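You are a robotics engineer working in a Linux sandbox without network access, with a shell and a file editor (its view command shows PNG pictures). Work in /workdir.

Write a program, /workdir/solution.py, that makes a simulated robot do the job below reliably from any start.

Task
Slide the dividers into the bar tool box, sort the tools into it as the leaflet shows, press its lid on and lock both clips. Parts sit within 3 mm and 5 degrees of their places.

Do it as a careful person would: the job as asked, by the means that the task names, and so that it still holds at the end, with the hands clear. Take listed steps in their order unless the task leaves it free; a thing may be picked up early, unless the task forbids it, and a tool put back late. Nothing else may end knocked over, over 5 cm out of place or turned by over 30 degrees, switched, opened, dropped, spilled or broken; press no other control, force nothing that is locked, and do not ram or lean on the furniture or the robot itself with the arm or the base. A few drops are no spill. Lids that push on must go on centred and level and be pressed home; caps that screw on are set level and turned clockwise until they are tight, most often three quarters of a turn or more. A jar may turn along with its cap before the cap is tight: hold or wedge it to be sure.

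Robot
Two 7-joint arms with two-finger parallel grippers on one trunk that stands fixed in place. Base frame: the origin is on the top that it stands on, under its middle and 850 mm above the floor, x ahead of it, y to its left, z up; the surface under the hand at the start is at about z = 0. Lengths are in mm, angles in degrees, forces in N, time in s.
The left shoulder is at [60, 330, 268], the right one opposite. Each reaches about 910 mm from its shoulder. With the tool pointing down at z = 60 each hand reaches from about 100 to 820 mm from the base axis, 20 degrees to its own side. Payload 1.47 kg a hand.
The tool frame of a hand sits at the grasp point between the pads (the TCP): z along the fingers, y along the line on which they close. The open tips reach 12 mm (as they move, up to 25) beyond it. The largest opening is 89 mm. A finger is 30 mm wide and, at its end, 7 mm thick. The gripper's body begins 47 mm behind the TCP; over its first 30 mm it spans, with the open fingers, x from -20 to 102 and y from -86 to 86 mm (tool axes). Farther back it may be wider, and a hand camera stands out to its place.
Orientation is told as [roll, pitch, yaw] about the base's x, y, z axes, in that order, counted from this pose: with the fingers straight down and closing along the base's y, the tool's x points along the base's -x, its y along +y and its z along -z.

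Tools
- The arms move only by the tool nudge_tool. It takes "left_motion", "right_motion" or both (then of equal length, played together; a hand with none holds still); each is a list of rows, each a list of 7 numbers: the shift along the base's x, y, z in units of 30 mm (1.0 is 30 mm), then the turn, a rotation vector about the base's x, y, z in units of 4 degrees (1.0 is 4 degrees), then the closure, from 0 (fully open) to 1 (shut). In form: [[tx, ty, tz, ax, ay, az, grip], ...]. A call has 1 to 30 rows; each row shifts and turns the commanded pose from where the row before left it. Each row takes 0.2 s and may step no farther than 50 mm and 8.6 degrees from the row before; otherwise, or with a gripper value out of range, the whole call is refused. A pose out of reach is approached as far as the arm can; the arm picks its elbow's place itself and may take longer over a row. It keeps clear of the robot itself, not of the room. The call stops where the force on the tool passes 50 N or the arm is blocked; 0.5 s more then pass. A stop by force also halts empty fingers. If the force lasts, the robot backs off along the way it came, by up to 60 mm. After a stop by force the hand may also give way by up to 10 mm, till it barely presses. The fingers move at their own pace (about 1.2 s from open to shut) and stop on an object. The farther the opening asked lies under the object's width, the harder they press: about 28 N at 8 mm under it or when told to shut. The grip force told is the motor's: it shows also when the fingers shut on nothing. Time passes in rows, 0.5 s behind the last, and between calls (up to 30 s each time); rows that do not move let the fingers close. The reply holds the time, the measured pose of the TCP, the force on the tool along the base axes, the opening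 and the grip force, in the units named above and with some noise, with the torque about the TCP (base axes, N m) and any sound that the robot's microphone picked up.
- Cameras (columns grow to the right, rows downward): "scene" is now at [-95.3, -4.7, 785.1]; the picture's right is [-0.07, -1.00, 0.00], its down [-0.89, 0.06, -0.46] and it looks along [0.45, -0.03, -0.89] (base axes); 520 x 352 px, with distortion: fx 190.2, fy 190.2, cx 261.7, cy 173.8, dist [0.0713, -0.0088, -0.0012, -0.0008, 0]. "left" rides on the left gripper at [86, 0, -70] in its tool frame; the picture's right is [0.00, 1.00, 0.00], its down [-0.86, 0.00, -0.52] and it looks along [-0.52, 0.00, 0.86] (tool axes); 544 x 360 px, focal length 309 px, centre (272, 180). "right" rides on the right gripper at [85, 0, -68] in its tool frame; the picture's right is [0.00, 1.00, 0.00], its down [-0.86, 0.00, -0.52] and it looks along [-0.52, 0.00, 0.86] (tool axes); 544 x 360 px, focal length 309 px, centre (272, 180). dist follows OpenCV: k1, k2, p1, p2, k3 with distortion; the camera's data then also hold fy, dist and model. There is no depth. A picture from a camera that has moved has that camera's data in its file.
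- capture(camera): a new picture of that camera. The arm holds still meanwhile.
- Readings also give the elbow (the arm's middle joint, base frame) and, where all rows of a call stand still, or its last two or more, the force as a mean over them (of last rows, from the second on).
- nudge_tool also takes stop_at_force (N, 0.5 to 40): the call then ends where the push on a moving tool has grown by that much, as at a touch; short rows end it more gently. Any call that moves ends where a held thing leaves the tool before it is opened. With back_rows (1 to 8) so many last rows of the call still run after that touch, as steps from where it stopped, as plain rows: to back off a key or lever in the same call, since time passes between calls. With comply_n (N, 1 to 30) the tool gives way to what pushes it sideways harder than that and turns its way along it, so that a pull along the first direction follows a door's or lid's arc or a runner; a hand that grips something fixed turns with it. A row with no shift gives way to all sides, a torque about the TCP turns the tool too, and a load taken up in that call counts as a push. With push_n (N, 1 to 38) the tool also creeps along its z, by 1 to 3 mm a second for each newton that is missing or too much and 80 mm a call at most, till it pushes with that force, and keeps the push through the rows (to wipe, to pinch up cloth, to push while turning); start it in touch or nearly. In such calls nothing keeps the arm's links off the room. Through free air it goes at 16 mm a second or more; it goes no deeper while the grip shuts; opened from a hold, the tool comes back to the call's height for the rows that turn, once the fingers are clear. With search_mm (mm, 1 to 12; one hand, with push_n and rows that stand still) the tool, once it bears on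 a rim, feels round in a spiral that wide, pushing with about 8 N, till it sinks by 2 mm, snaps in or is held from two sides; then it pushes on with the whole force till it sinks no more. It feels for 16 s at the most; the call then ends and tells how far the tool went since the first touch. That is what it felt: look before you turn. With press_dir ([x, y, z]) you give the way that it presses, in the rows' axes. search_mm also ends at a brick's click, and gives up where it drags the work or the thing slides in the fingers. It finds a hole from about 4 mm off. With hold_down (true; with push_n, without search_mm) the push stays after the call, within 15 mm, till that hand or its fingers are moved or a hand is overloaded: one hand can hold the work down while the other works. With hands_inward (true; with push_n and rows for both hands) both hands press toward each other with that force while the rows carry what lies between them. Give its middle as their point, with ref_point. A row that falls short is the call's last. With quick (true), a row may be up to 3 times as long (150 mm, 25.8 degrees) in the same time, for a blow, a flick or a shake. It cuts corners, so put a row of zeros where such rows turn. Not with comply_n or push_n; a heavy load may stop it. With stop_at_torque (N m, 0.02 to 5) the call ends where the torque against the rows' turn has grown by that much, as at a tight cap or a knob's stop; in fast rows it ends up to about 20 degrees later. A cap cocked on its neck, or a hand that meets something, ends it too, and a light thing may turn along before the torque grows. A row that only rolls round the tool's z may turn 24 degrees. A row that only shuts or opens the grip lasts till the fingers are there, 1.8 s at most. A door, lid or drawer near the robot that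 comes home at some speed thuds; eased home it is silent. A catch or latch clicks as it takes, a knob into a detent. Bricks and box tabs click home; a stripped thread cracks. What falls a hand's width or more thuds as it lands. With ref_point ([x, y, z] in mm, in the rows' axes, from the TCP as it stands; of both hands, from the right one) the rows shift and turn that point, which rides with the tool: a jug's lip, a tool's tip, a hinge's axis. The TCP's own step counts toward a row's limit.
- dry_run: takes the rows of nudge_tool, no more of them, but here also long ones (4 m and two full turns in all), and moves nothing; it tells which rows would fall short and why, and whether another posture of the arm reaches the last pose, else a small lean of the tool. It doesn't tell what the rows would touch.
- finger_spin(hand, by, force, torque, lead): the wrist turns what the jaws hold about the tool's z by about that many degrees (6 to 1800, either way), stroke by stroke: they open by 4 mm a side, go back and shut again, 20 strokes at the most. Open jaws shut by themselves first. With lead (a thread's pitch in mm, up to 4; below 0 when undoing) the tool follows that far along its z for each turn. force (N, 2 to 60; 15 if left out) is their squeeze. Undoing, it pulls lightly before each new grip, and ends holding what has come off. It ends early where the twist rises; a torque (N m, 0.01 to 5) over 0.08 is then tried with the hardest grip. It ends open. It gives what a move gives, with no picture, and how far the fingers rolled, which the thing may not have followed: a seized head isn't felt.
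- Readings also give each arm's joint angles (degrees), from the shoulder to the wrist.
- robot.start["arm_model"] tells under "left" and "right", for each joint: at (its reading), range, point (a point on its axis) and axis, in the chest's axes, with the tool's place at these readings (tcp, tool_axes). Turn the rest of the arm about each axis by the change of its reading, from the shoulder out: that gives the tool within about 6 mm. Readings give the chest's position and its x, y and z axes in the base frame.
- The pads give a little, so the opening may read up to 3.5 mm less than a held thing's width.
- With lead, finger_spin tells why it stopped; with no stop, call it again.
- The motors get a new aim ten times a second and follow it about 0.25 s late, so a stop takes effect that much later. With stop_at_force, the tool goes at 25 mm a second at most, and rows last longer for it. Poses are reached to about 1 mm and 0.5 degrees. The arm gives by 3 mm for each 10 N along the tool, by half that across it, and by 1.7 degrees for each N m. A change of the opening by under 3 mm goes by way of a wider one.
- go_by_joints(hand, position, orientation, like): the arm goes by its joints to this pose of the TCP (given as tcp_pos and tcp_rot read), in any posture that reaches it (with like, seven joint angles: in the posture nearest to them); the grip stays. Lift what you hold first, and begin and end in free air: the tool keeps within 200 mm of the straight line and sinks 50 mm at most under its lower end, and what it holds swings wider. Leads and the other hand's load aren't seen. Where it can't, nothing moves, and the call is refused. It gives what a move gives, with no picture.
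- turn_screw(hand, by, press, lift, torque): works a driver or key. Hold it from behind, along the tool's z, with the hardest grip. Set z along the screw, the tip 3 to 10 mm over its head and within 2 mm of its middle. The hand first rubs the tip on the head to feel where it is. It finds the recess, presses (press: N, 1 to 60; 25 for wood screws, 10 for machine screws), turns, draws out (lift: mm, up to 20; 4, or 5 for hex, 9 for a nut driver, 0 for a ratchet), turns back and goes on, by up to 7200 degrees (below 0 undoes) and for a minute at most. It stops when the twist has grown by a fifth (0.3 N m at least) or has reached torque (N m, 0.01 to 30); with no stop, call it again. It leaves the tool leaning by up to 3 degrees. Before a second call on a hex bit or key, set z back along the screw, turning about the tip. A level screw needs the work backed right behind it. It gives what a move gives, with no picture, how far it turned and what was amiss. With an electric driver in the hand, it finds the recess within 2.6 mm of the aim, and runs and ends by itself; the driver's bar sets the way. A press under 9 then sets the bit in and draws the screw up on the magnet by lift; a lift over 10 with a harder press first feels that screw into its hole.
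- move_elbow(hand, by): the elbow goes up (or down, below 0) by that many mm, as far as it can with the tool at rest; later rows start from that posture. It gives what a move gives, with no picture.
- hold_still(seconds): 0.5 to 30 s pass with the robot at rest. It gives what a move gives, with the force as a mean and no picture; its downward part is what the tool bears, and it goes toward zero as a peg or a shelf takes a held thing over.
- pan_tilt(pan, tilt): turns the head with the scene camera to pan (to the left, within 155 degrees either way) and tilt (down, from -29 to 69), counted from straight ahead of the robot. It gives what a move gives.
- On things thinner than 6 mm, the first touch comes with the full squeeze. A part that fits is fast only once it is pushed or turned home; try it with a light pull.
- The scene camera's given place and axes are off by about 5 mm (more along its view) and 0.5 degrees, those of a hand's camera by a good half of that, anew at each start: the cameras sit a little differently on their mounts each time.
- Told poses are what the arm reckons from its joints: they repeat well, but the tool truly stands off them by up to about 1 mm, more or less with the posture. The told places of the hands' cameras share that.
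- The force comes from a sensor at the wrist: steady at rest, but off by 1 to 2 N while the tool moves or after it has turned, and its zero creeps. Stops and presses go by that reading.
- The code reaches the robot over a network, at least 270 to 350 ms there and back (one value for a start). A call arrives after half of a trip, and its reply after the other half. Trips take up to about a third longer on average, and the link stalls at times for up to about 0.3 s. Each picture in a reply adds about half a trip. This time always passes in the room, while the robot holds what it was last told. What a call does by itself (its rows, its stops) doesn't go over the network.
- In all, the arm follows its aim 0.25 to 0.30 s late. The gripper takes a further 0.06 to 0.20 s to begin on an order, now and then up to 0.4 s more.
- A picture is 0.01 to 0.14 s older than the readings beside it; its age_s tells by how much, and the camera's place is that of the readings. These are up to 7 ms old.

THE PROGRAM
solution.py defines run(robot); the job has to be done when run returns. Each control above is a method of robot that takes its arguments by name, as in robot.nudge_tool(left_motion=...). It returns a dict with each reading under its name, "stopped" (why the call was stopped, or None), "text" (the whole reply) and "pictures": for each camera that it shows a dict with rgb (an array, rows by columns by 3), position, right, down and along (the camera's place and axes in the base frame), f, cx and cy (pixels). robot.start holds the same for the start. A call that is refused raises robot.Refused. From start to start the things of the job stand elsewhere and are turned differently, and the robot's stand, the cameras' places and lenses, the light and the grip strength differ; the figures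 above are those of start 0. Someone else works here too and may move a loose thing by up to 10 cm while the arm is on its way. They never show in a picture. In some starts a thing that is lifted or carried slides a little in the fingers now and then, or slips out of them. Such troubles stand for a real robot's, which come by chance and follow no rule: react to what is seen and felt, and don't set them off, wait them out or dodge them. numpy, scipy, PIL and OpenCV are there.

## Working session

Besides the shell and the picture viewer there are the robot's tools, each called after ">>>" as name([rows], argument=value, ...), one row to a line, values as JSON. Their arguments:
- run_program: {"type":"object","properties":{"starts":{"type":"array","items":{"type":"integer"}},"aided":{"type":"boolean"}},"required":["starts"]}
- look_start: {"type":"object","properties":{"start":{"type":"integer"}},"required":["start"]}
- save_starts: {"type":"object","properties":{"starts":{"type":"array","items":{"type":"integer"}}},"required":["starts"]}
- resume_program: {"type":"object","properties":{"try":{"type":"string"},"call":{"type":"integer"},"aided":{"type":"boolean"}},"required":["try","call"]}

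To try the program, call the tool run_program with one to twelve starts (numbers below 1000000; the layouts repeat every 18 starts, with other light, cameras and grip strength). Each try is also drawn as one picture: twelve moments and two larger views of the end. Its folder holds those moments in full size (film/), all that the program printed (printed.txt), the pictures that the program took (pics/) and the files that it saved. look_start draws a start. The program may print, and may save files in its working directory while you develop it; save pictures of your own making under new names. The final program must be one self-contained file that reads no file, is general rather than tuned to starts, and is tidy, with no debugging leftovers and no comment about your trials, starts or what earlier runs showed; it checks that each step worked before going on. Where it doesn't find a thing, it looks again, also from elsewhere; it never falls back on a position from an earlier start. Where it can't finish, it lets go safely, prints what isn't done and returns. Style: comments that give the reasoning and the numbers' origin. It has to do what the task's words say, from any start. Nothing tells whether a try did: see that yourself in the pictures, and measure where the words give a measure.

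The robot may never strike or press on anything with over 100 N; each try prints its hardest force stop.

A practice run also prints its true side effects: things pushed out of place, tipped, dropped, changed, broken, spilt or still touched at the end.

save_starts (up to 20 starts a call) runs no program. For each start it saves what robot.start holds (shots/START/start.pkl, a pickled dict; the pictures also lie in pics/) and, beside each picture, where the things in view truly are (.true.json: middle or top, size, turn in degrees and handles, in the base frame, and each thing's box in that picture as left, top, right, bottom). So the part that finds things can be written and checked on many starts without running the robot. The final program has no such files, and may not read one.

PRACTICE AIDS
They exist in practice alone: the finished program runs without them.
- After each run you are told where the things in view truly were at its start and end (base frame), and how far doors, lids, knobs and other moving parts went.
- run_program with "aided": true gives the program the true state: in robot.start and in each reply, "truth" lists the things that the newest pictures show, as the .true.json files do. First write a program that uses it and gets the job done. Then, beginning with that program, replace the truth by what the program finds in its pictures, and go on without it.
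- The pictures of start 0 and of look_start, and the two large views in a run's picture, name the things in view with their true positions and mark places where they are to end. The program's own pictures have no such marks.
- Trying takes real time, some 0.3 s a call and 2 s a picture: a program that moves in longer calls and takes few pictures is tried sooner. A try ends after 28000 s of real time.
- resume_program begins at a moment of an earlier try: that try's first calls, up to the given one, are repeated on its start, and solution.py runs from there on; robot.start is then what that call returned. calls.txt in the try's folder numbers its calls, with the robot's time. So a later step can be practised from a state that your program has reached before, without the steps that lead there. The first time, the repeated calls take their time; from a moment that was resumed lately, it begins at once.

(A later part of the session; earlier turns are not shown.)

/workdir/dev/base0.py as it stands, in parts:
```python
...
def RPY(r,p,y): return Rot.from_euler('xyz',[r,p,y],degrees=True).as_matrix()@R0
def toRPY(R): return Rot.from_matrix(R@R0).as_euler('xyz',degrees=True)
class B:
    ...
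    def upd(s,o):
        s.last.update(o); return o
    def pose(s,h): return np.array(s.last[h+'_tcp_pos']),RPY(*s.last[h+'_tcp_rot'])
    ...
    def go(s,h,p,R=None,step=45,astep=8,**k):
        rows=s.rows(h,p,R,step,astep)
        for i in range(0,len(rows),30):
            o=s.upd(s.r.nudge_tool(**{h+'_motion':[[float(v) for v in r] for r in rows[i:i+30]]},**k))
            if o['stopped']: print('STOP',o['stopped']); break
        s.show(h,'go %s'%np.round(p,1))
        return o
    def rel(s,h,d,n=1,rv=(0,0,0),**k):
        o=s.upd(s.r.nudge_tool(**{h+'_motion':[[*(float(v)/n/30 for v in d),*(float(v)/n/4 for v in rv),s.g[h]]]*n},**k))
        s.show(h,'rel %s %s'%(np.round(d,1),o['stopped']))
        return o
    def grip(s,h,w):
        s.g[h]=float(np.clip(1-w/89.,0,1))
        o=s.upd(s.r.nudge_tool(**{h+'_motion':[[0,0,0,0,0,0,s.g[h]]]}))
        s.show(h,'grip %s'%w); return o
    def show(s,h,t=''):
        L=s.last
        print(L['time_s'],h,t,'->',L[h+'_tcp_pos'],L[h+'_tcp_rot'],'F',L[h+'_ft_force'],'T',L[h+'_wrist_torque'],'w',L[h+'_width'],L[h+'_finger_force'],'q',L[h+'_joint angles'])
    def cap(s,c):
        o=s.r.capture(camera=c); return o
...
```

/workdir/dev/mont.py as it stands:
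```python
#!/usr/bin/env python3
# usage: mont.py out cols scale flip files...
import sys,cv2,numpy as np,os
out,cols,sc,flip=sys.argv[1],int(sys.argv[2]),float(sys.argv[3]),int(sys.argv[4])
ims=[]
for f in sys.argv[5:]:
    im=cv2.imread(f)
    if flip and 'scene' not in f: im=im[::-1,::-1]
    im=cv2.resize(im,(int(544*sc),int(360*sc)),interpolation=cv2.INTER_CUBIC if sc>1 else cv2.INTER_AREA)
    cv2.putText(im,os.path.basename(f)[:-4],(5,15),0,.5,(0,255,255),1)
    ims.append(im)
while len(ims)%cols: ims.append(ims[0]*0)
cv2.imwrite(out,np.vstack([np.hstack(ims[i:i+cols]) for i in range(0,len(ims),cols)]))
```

```bash
cd /workdir/dev; cat > kin0.py <<'E'
def rot_z(a):
    a=np.radians(np.asarray(a,float)); c,s,o=np.cos(a),np.sin(a),np.zeros_like(a)
    return np.stack([c,-s,o,s,c,o,o,o,o+1],-1).reshape(a.shape+(3,3))
def rot_y(a):
    a=np.radians(np.asarray(a,float)); c,s,o=np.cos(a),np.sin(a),np.zeros_like(a)
    return np.stack([c,o,s,o,o+1,o,-s,o,c],-1).reshape(a.shape+(3,3))
def wrap(a,p=360.): return (a+p/2)%p-p/2
UP=np.array([52.5,0,293.05]); FO=np.array([-77.5,0,342.55]); HA=np.array([-76,0,246.9]); FL=np.diag([-1.,-1,1])
LIM=np.array([[-175.0, 175.0], [-116.0, 118.0], [-175.0, 175.0], [-3.0, 181.0], [-175.0, 175.0], [-95.0, 178.0], [-175.0, 175.0]])
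def SH(h): return np.array([60,330 if h=='left' else -330,268.])
def SG(h): return np.array([-1,1,-1,1,-1,1,-1.]) if h=='left' else np.ones(7)
def fk(h,q):
    q=np.asarray(q)*SG(h)
    A=rot_z(q[...,0])@rot_y(q[...,1])@rot_z(q[...,2]); E=SH(h)+A@UP
    A=A@rot_y(q[...,3]); W=E+A@FO
    A=A@rot_z(q[...,4])@rot_y(q[...,5]); T=W+A@HA
    return E,W,T,A@rot_z(q[...,6])@FL
def ik(h,p,R,step=3):
    q7=np.arange(-174,175,step)
    A6=R@FL@rot_z(-q7); d=np.asarray(p)-A6@HA-SH(h)
    L2=(d**2).sum(1); a,b=np.linalg.norm(UP),np.linalg.norm(FO)
    with np.errstate(invalid='ignore'):
        q4=np.degrees(np.arccos((L2-a*a-b*b)/(2*a*b))+np.arctan2(UP[0],UP[2])-np.arctan2(FO[0],FO[2]))
        d4=rot_y(-q4)@UP+FO; d6=np.einsum('nji,nj->ni',A6,d)
        s5=-d6[:,1]/d4[:,0]
        out=[]
        for q5 in (np.degrees(np.arcsin(s5)),180-np.degrees(np.arcsin(s5))):
            q6=np.degrees(np.arctan2(d4[:,0]*np.cos(np.radians(q5)),d4[:,2])-np.arctan2(d6[:,0],d6[:,2]))
            A3=A6@rot_y(-q6)@rot_z(-q5)@rot_y(-q4)
            for s in (1,-1):
                q1=np.degrees(np.arctan2(s*A3[:,1,2],s*A3[:,0,2])); q2=s*np.degrees(np.arccos(np.clip(A3[:,2,2],-1,1))); q3=np.degrees(np.arctan2(s*A3[:,2,1],-s*A3[:,2,0]))
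                out.append(np.stack([q1,q2,q3,q4,wrap(q5),wrap(q6),q7],1))
    Q=np.vstack(out)*SG(h)
    return Q[((Q>LIM[:,0])&(Q<LIM[:,1])).all(1)]
def best(h,p,R):
    Q=ik(h,p,R)
    if not len(Q): return None
    E,W,T,_=fk(h,Q)
    m=np.minimum(Q-LIM[:,0],LIM[:,1]-Q).min(1)
    return Q[np.argmax(E[:,2]+5*np.minimum(m,25)-.2*abs(Q[:,2])-.2*abs(Q[:,4]))]
def jgo(b,h,p,R):
    q=best(h,p,R)
    try:
        o=b.upd(b.r.go_by_joints(hand=h,position=[float(v) for v in p],orientation=[float(v) for v in toRPY(R)],like=[float(v) for v in q]))
        b.show(h,'jgo %s %s want %s %s'%(np.round(p),np.round(toRPY(R)),np.round(q),o['stopped'])); return o
    except b.r.Refused as e:
        print('REFUSED',h,np.round(p),np.round(q),e)
E
cat > /tmp/k.py <<'E'
exec(open('/workdir/dev/base0.py').read()); exec(open('/workdir/dev/kin0.py').read())
np.set_printoptions(precision=2,suppress=True,linewidth=200)
for s in [0,4]:
  d=pickle.load(open(f'/workdir/shots/{s}/start.pkl','rb'))
  for h in ['left','right']:
    q=d[h+'_joint angles'];E,W,T,R=fk(h,q); print(T-d[h+'_tcp_pos'],toRPY(R))
    t=time.time();Q=ik(h,T,R); print(len(Q),time.time()-t,abs(fk(h,Q)[2]-T).max(),abs(fk(h,Q)[3]-R).max(),best(h,T,R))
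E
python3 /tmp/k.py
cat > e3.py <<'E'
def jlook(b,h,tgt,dist,R):
    al=R@np.array([-.517,0,.856])
    return jgo(b,h,np.array(tgt)-al*dist-R@np.array([86,0,-70.]),R)
def run(robot):
    b=B(robot)
    o=jgo(b,'left',[330,100,260],RPY(0,0,-90)); print(o['text'])
    jlook(b,'right',[330,100,290],200,RPY(0,-58.9,90))
    b.upd(b.r.hold_still(seconds=0.5)); b.show('right')
    for w in [89,60,40,20,0]:
        b.grip('left',w); b.cap('right')
    jgo(b,'left',[330,100,260],RPY(0,0,-180))
    b.cap('right')
    jlook(b,'right',[330,100,370],380,RPY(0,-58.9,90))
    b.cap('right')
    jgo(b,'left',[330,100,260],RPY(0,0,90))
    b.cap('right')
    jgo(b,'left',[400,330,300],RPY(0,0,180))
    jlook(b,'right',[0,50,100],420,RPY(0,-35,160))
    b.cap('right')
    jlook(b,'right',[0,0,130],330,RPY(0,-30,125))
    b.cap('right')
    jgo(b,'right',[400,-330,300],RPY(0,0,180))
    b.grip('left',89)
    jlook(b,'left',[80,80,0],380,RPY(0,10,180)); b.cap('left')
    o=robot.dry_run(left_motion=[[-2,0,-2,0,0,0,0]]*4); print(o)
    o=robot.pan_tilt(pan=0,tilt=66); print(o.keys(), o['pictures'].keys())
    b.cap('scene')
E
cat base0.py kin0.py e3.py > ../solution.py
```

```text
[-0.2  -0.48 -0.44] [0.02 0.06 0.04]
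153 0.0005092620849609375 3.979039320256561e-13 7.755298139788813e-16 [  35.52  -22.65   -2.9   118.5    -1.11   84.18 -147.  ]
[-0.02  0.08  0.08] [ 0.03 -0.08 -0.  ]
134 0.0003631114959716797 3.979039320256561e-13 9.999732162105368e-16 [  48.19   -9.34  -19.59  119.11   -3.34   69.64 -150.  ]
[-0.08 -0.25 -0.45] [-0.05  0.05 -0.04]
134 0.0003371238708496094 3.410605131648481e-13 1.2227632101291519e-15 [-55.53 -15.12   1.77 121.7    0.47  73.48 126.  ]
[-0.19 -0.01 -0.16] [-0.01 -0.01 -0.08]
119 0.000308990478515625 3.410605131648481e-13 1.4391157536486343e-15 [  39.54  -11.9    -0.66  111.4    -0.15   80.5  -141.  ]
```

>>> run_program(starts=[10])

```text
start 10: the program ran to its end; ended at 56 s after 31 calls; force stops 0; side effects: none; picture: runs/005_start10/film.png
truly, at the start (base frame, mm): bar tool box middle [289.0, -200.0, 43.0], turned 170.0 degrees; long divider middle [295.0, 271.0, 34.0], turned 0.0 degrees; cross divider middle [370.0, 231.0, 34.0], turned 0.0 degrees; cross divider middle [220.0, 231.0, 34.0], turned 0.0 degrees; short divider middle [200.0, 191.0, 34.0], turned 0.0 degrees; sticker roll middle [497.0, 170.0, 20.0], turned -169.0 degrees; spare charger middle [274.0, -26.0, 29.0], turned 142.0 degrees; cased whisk middle [400.0, 145.0, 59.0], turned -90.0 degrees; straw bundle middle [296.0, -356.0, 15.0], turned 0.0 degrees; straw bundle middle [283.0, -394.0, 15.0], turned 0.0 degrees; small measuring cup middle [191.0, 90.0, 30.0], turned -159.0 degrees; small measuring cup middle [6.0, 149.0, 24.0], turned 7.0 degrees; small measuring cup middle [324.0, 353.0, 24.0], turned -84.0 degrees; tool box lid middle [289.0, -514.0, 24.0], turned 0.0 degrees; left lid clip middle [425.0, -225.0, 58.0], turned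 to 149.6 degrees (shut 0.0, open 150.0); water pitcher lid middle [566.0, 388.0, 288.0], turned -111.0 degrees
truly, at the end (base frame, mm): bar tool box middle [289.0, -200.0, 43.0], turned 170.0 degrees; long divider middle [295.0, 271.0, 34.0], turned 0.0 degrees; cross divider middle [220.0, 231.0, 34.0], turned 0.0 degrees; short divider middle [200.0, 191.0, 34.0], turned 0.0 degrees; spare charger middle [274.0, -26.0, 29.0], turned 142.0 degrees; straw bundle middle [296.0, -356.0, 15.0], turned 0.0 degrees; straw bundle middle [283.0, -394.0, 15.0], turned 0.0 degrees; small measuring cup middle [191.0, 90.0, 30.0], turned -159.0 degrees; small measuring cup middle [6.0, 149.0, 24.0], turned 7.0 degrees; tool box lid middle [289.0, -514.0, 24.0], turned 0.0 degrees; left lid clip middle [425.0, -225.0, 58.0], turned to 149.6 degrees (shut 0.0, open 150.0); left tool tray middle [295.0, 155.0, 10.0], turned -90.0 degrees; right lid clip middle [152.0, -175.0, 58.0], turned to 149.6 degrees (shut 0.0, open 150.0); tool box leaflet middle [593.0, -134.0, 133.0], turned -89.0 degrees; right tool tray middle [289.0, -478.0, 5.0], turned -90.0 degrees
truly, parts that move: left lid clip turns from 0 (shut) to 150 (open) degrees: 149.6 at the start, 149.6 to 149.6 on the way, 149.6 at the end; right lid clip turns from 0 (shut) to 150 (open) degrees: 149.6 at the start, 149.6 to 149.6 on the way, 149.6 at the end
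9, 90.0] F [-0.5, 0.6, 0.7] T [-0.13, 0.0, -0.07] w 88.7 0.0 q [-15.3, -40.3, 1.0, 138.8, 57.5, 97.7, 75.1]
33.7 left jgo [330 100 260] [ 0.  0. 90.] want [ 36. -24.   4. 135.   2.  69. -51.] None -> [330.0, 100.0, 260.2] [-0.2, 0.0, 89.8] F [-0.8, -0.5, 0.3] T [0.05, -0.15, 0.0] w 0.0 21.7 q [36.2, -23.7, 3.7, 134.7, 1.5, 68.9, -51.1]
36.3 left jgo [400 330 300] [  0.   0. 180.] want [  0. -27.  -0. 131.  -0.  76.  -0.] None -> [400.2, 330.8, 300.3] [-0.2, -0.2, -179.8] F [-0.6, -0.1, -0.2] T [-0.01, -0.13, 0.01] w 0.0 22.5 q [0.3, -27.0, -0.2, 130.6, -0.3, 76.6, 0.3]
38.3 right jgo [257. -44. 262.] [  0. -35. 160.] want [ 29. -12.   7. 126.  29.  88.  48.] None -> [256.7, -42.6, 262.0] [0.3, -35.0, 160.0] F [-1.0, 0.4, -0.4] T [-0.04, -0.04, -0.02] w 88.7 0.0 q [28.7, -11.3, 6.9, 125.9, 29.3, 87.8, 48.2]
43.3 right jgo [ 103. -147.  272.] [  0. -30. 125.] want [  36.  -36.   -3.  149. -150.  -71. -102.] None -> [103.1, -147.2, 271.7] [-0.1, -30.0, 124.9] F [0.8, -0.1, 0.8] T [-0.04, 0.02, 0.07] w 88.7 0.2 q [36.7, -36.6, -3.4, 148.6, -150.3, -71.1, -101.5]
48.4 right jgo [ 400 -330  300] [  0.   0. 180.] want [ -0. -27.   0. 131.   0.  76.   0.] None -> [400.2, -329.4, 299.6] [0.0, 0.0, 180.0] F [-0.8, 0.5, -0.9] T [-0.08, -0.07, -0.02] w 88.7 0.1 q [0.1, -27.2, 0.0, 130.9, 0.0, 76.3, 0.1]
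50.7 left grip 89 -> [400.0, 330.0, 300.2] [-0.3, -0.2, 180.0] F [-0.7, -0.4, 0.3] T [0.04, -0.12, 0.01] w 88.7 0.1 q [0.4, -27.0, -0.2, 130.7, -0.3, 76.5, 0.3]
53.2 left jgo [144.  80. 271.] [  0.  10. 180.] want [ 78. -46.   1. 148.  -9.  76.  81.] None -> [143.9, 79.9, 270.7] [0.1, 10.0, -179.9] F [-0.9, 0.1, -0.1] T [-0.06, -0.19, 0.01] w 88.7 0.1 q [74.6, -46.1, 4.0, 148.4, -7.1, 75.4, 79.1]
{'stopped': None, 'text': "left hand would fall short: row 3, 4 (row 3: the arm would meet the robot's body; short by 70.0 mm and 0.0 degrees; another posture of the arm reaches the last pose)", 'left hand would fall short': "row 3, 4 (row 3: the arm would meet the robot's body; short by 70.0 mm and 0.0 degrees; another posture of the arm reaches the last pose)", 'pictures': {}}
dict_keys(['stopped', 'text', 'time_s', 'left_tcp_pos', 'left_tcp_rot', 'left_ft_force', 'left_wrist_torque', 'left_width', 'left_finger_force', 'left_joint angles', 'left_elbow', 'right_tcp_pos', 'right_tcp_rot', 'right_ft_force', 'right_wrist_torque', 'right_width', 'right_finger_force', 'right_joint angles', 'right_elbow', 'chest position', 'chest axes', 'head pan, tilt', 'pictures']) dict_keys([])
```

```bash
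cd /workdir/runs/005_start10; grep -a "jgo\|REFU\|grip" printed.txt | sed 's/F \[.*w / w /' | cut -c1-230 | head -10; cd pics; F=($(ls *.png | tail -n +4)); echo ${F[@]}; /workdir/dev/mont.py /tmp/b.png 3 1.1 1 ${F[@]}
```

```text
6.1 left jgo [330 100 260] [  0.   0. -90.] want [ 36. -24.   4. 135.   2.  69. 129.] None -> [330.4, 100.2, 260.2] [-0.1, -0.1, -90.0]  w 88.7 0.1 q [33.7, -23.6, 5.7, 134.5, 2.6, 69.1, 128.0]
10.0 right jgo [330.   4. 327.] [  0. -59.  90.] want [ -16.   -5.   32.  130. -106.  -62. -117.] None -> [329.9, 4.5, 327.7] [0.3, -58.8, 89.5]  w 88.7 0.1 q [-10.3, -4.8, 26.8, 130.1, -106.7, -61.1, -116.3]
12.4 left grip 89 -> [330.4, 100.1, 260.3] [-0.1, -0.1, -90.1]  w 88.7 0.1 q [33.7, -23.6, 5.7, 134.5, 2.6, 69.1, 127.9]
14.6 left grip 60 -> [330.4, 100.1, 260.2] [-0.1, -0.1, -90.1]  w 59.8 0.0 q [33.7, -23.6, 5.7, 134.5, 2.6, 69.1, 127.9]
16.5 left grip 40 -> [330.3, 100.2, 260.2] [-0.1, -0.1, -90.1]  w 40.1 0.0 q [33.7, -23.6, 5.7, 134.5, 2.6, 69.1, 127.9]
18.4 left grip 20 -> [330.3, 100.2, 260.1] [-0.1, -0.1, -90.1]  w 20.1 0.0 q [33.7, -23.6, 5.7, 134.5, 2.6, 69.0, 127.9]
20.3 left grip 0 -> [330.3, 100.2, 260.1] [-0.1, -0.1, -90.1]  w 0.0 21.6 q [33.7, -23.6, 5.7, 134.5, 2.6, 69.0, 127.9]
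23.6 left jgo [330 100 260] [   0.    0. -180.] want [ 36. -24.   4. 135.   2.  69.  39.] None -> [330.2, 100.3, 259.7] [-0.1, 0.0, -179.9]  w 0.0 22.0 q [35.1, -23.5, 4.6, 134.5, 1.9, 69.0, 38.8]
30.4 right jgo [ 330. -176.  407.] [  0. -59.  90.] want [-15. -40.   1. 139.  58.  98.  75.] None -> [329.6, -175.9, 407.4] [-0.3, -58.9, 90.0]  w 88.7 0.0 q [-15.3, -40.3, 1.0, 138.8, 57.5, 97.7, 75.1]
33.7 left jgo [330 100 260] [ 0.  0. 90.] want [ 36. -24.   4. 135.   2.  69. -51.] None -> [330.0, 100.0, 260.2] [-0.2, 0.0, 89.8]  w 0.0 21.7 q [36.2, -23.7, 3.7, 134.7, 1.5, 68.9, -51.1]
007_right.png 009_right.png 012_right.png 014_right.png 016_right.png 019_right.png 022_right.png 024_right.png 028_right.png 031_right.png 036_left.png 040_scene.png
```

View /tmp/b.png

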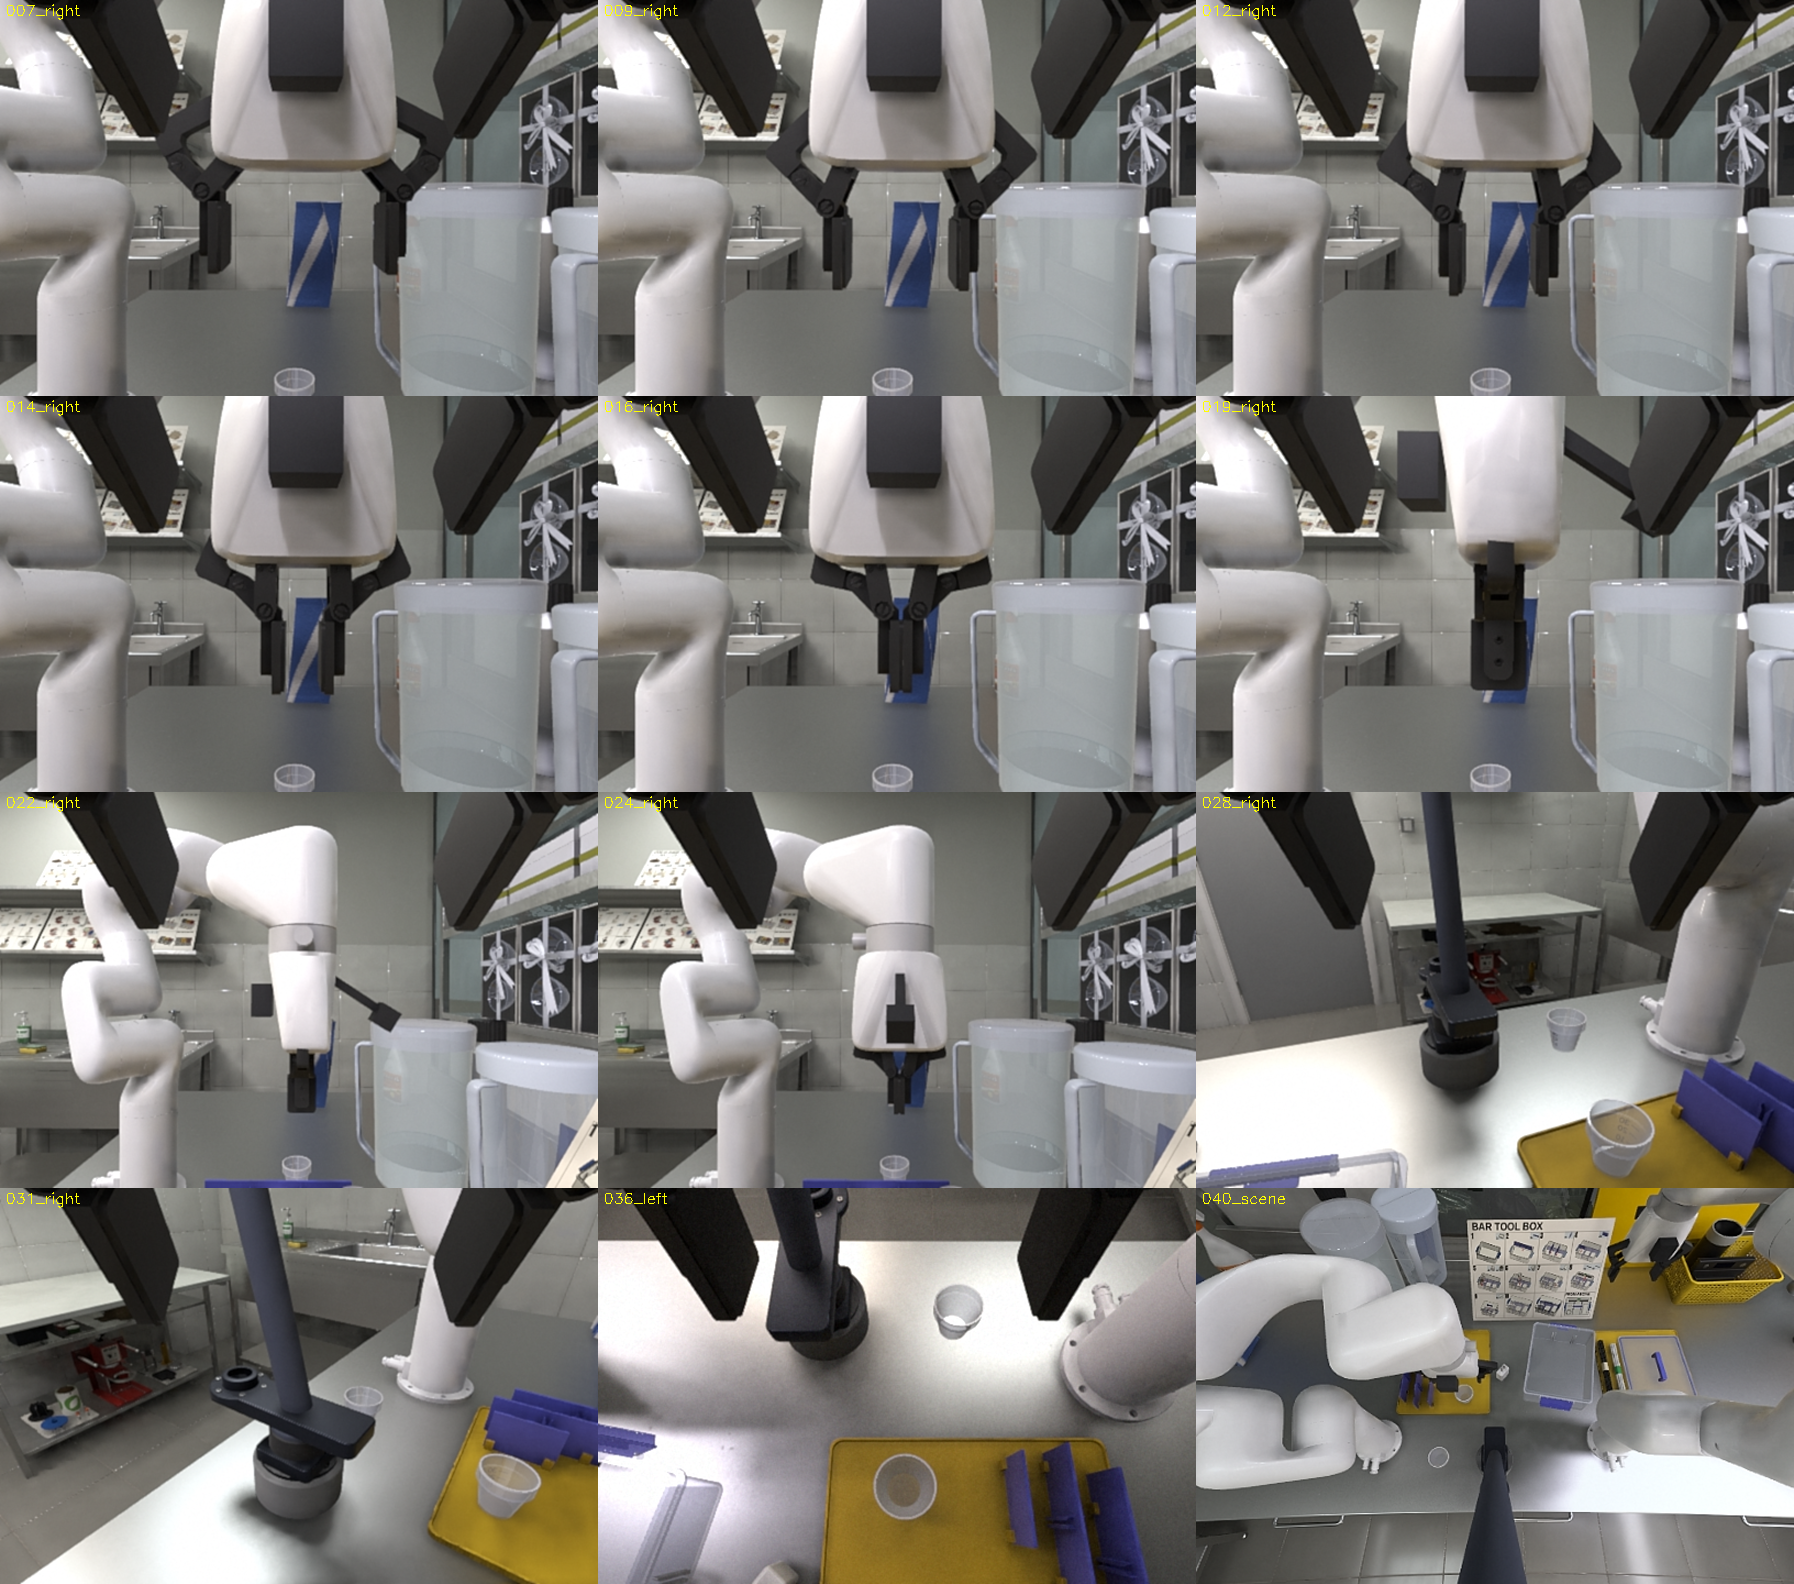

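```bash
cd /workdir/dev; cat > viz.py <<'E'
import json,cv2,numpy as np
def load(f):
    d=json.load(open(f[:-4]+'.json')); d['rgb']=cv2.imread(f)[:,:,::-1].copy()
    for k in ['position','right','down','along']: d[k]=np.array(d[k])
    return d
def proj(c,P):
    d=np.asarray(P,float)-c['position']; z=d@c['along']
    return np.stack([c['cx']-.5+c['f']*(d@c['right'])/z,c['cy']-.5+c['f']*(d@c['down'])/z],-1)
def plane(c,o,ex,ey,xr,yr,s,grid=10,gain=1):
    X,Y=np.meshgrid(np.arange(xr[0],xr[1],1/s),np.arange(yr[1],yr[0],-1/s))
    uv=proj(c,np.array(o)+X[...,None]*np.array(ex)+Y[...,None]*np.array(ey)).astype(np.float32)
    im=np.clip(cv2.remap(c['rgb'],uv[...,0],uv[...,1],cv2.INTER_CUBIC)[:,:,::-1]*float(gain),0,255).astype(np.uint8).copy()
    ov=im.copy()
    for x in range(int(np.ceil(xr[0]/grid))*grid,xr[1],grid):
        u=int((x-xr[0])*s); cv2.line(ov,(u,0),(u,9999),(0,255,255),1)
    for y in range(int(np.ceil(yr[0]/grid))*grid,yr[1],grid):
        v=int((yr[1]-y)*s); cv2.line(ov,(0,v),(9999,v),(0,255,255),1)
    im=cv2.addWeighted(im,.75,ov,.25,0)
    for x in range(int(np.ceil(xr[0]/grid))*grid,xr[1],grid): cv2.putText(im,str(x),(int((x-xr[0])*s)+1,10),0,.35,(0,0,255),1)
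    for y in range(int(np.ceil(yr[0]/grid))*grid,yr[1],grid): cv2.putText(im,str(y),(1,int((yr[1]-y)*s)-1),0,.35,(0,0,255),1)
    return im
E
python3 - <<'E'
from viz import *
d='/workdir/runs/005_start10/pics/'
ims=[plane(load(d+f+'_right.png'),[330.3,100.2,260.2],[1,0,0],[0,0,1],(-100,60),(-35,75),5,gain=1.5) for f in ['007','009','014','016']]
cv2.imwrite('/tmp/a.png',np.vstack([np.hstack(ims[:2]),np.hstack(ims[2:])]))
E
```

```text
(no output)
```

View /tmp/a.png

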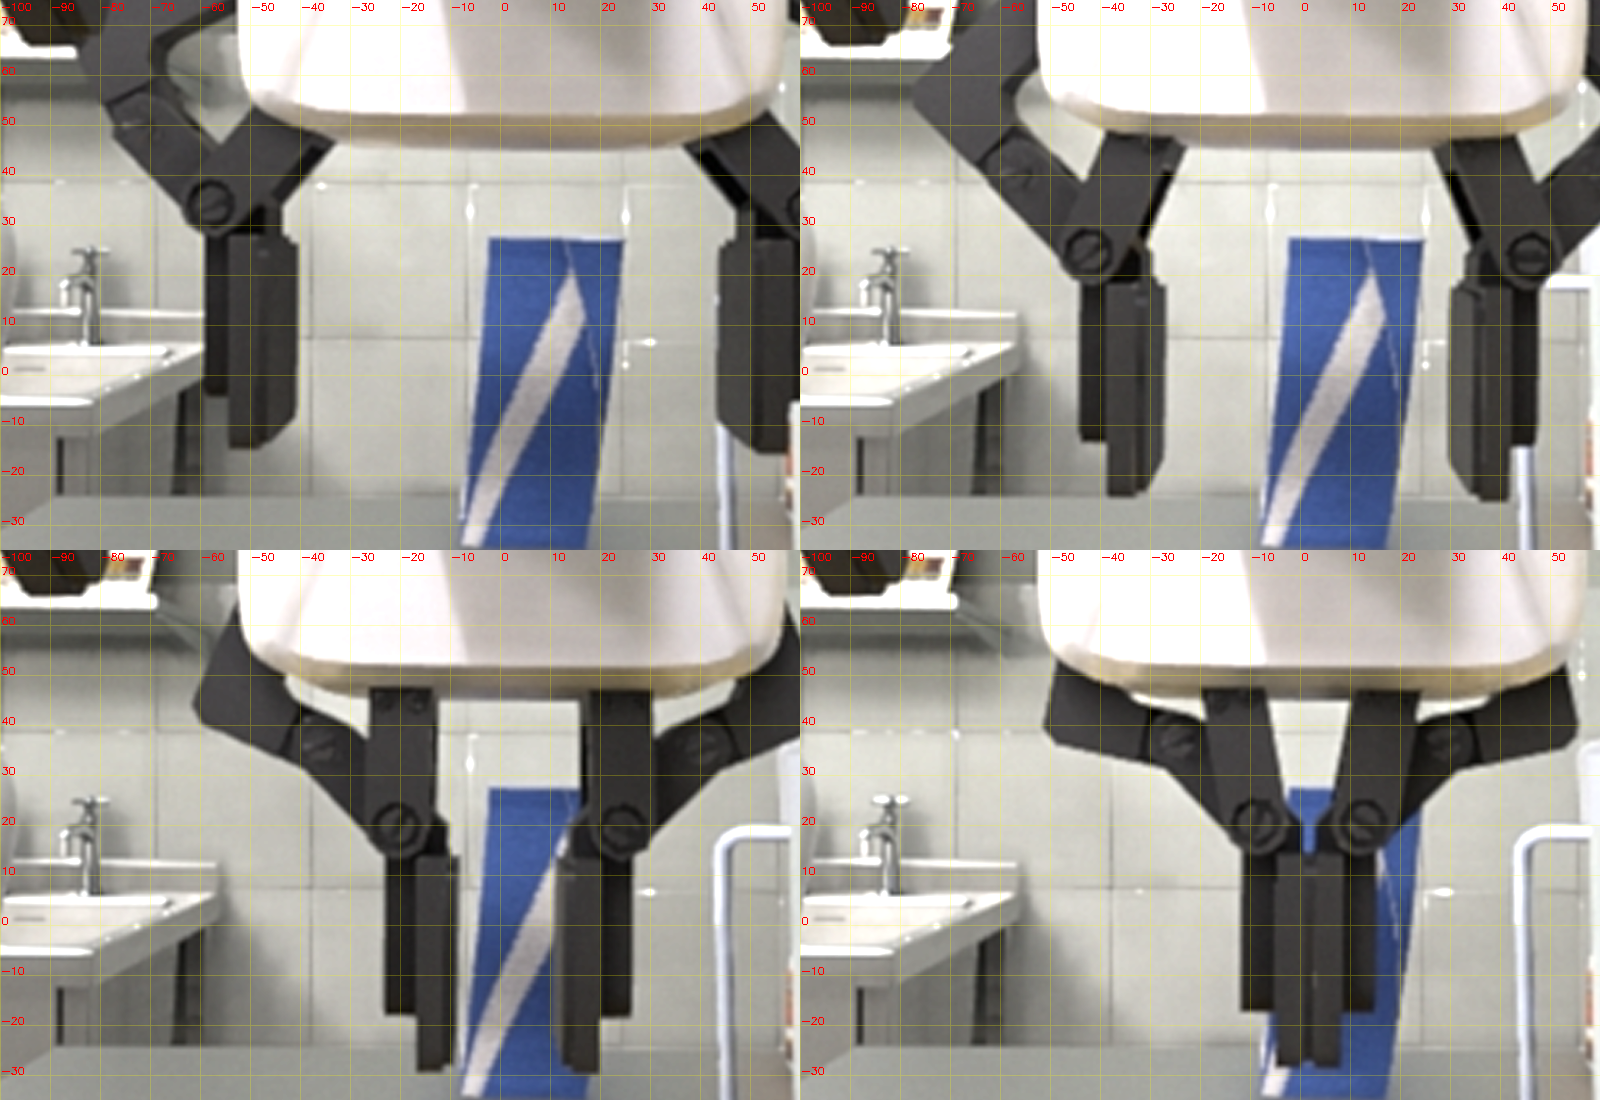

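```bash
cd /workdir/dev
cat > e4.py <<'E'
import sys
def view(b,h,tgt,height,lean,yaw=None,tag='',hold=True):
    if yaw is None:
        d=np.array(tgt[:2])-SH(h)[:2]; yaw=np.degrees(np.arctan2(d[1],d[0]))+180
    R=RPY(0,31.1-lean,yaw); al=R@np.array([-.517,0,.856])
    cam=np.array(tgt)-al*(height-tgt[2])/-al[2]
    if best(h,cam-R@np.array([86,0,-70.]),R) is None: print('no ik',tag); return
    if jgo(b,h,cam-R@np.array([86,0,-70.]),R): snap(b,h,tag)
SH_=[]
def snap(b,h,tag):
    o=b.cap(h); p=dict(o['pictures'][h]); p.update(tag=tag,hand=h,truth=o.get('truth'))
    if h!='scene':
        p0=b.pose(h)
        b.upd(b.r.hold_still(seconds=0.5))
        p.update(pose0=p0,pose=b.pose(h),w=b.last[h+'_width'],q=b.last[h+'_joint angles'])
    SH_.append(p)
def run(robot):
    sys.stdout=open('log.txt','w'); t0=time.time()
    b=B(robot)
    T={t['name']:t for t in robot.start['truth']}
    bx=T['bar tool box']; c=bx['centre']
    jgo(b,'left',[300,600,380],RPY(0,0,228)); jgo(b,'right',[300,-600,380],RPY(0,0,132))
    robot.pan_tilt(pan=0,tilt=62); snap(b,'scene','scene')
    for h,s in (('left',1),('right',-1)):
        view(b,h,[280,500*s,0],430,10,tag='s')
        view(b,h,[400,360*s,0],430,0,tag='s')
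        view(b,h,[420,100*s,0],430,0,tag='s')
        view(b,h,[110,110*s,0],430,20,yaw=180-20*s,tag='s')
        d=np.array(c[:2])-SH(h)[:2]; y0=np.degrees(np.arctan2(d[1],d[0]))+180
        yb=y0+wrap(bx['yaw']+90-y0,180)
        view(b,h,c,330,0,yb,'box')
        view(b,h,c,300,31.1,yb,'box')
        view(b,h,c,300,31.1,y0+wrap(bx['yaw']-y0,180),'box')
        lf=[T['long divider']['centre'][0]+230,T['long divider']['centre'][1]-400,50]
        for yw,ln in ((180-30*s,0),(90*s,20),(30*s,31),(-100*s,10)):
            view(b,h,lf,400,ln,yw,'cal')
        view(b,h,[lf[0]+30,lf[1],120],290,55,15*s,'fin')
        for w in (50,12):
            b.grip(h,w); snap(b,h,'fin')
        b.grip(h,89)
        jgo(b,h,[380,100*s,300],RPY(0,0,180))
        for i in range(3): b.go(h,[380,100*s,250],RPY(0,0,180))
        b.rel(h,[0,0,0],2)
        for i in range(3): b.rel(h,[0.4,0,0])
        jgo(b,h,[300,600*s,380],RPY(0,0,180+48*s))
    pickle.dump(SH_,open('shots.pkl','wb')); print('real',time.time()-t0); sys.stdout.flush()
E
cat base0.py kin0.py e4.py > ../solution.py; df -h /workdir | tail -1
```

```text
/dev/vda        252G  1.5G   80G   2% /
```

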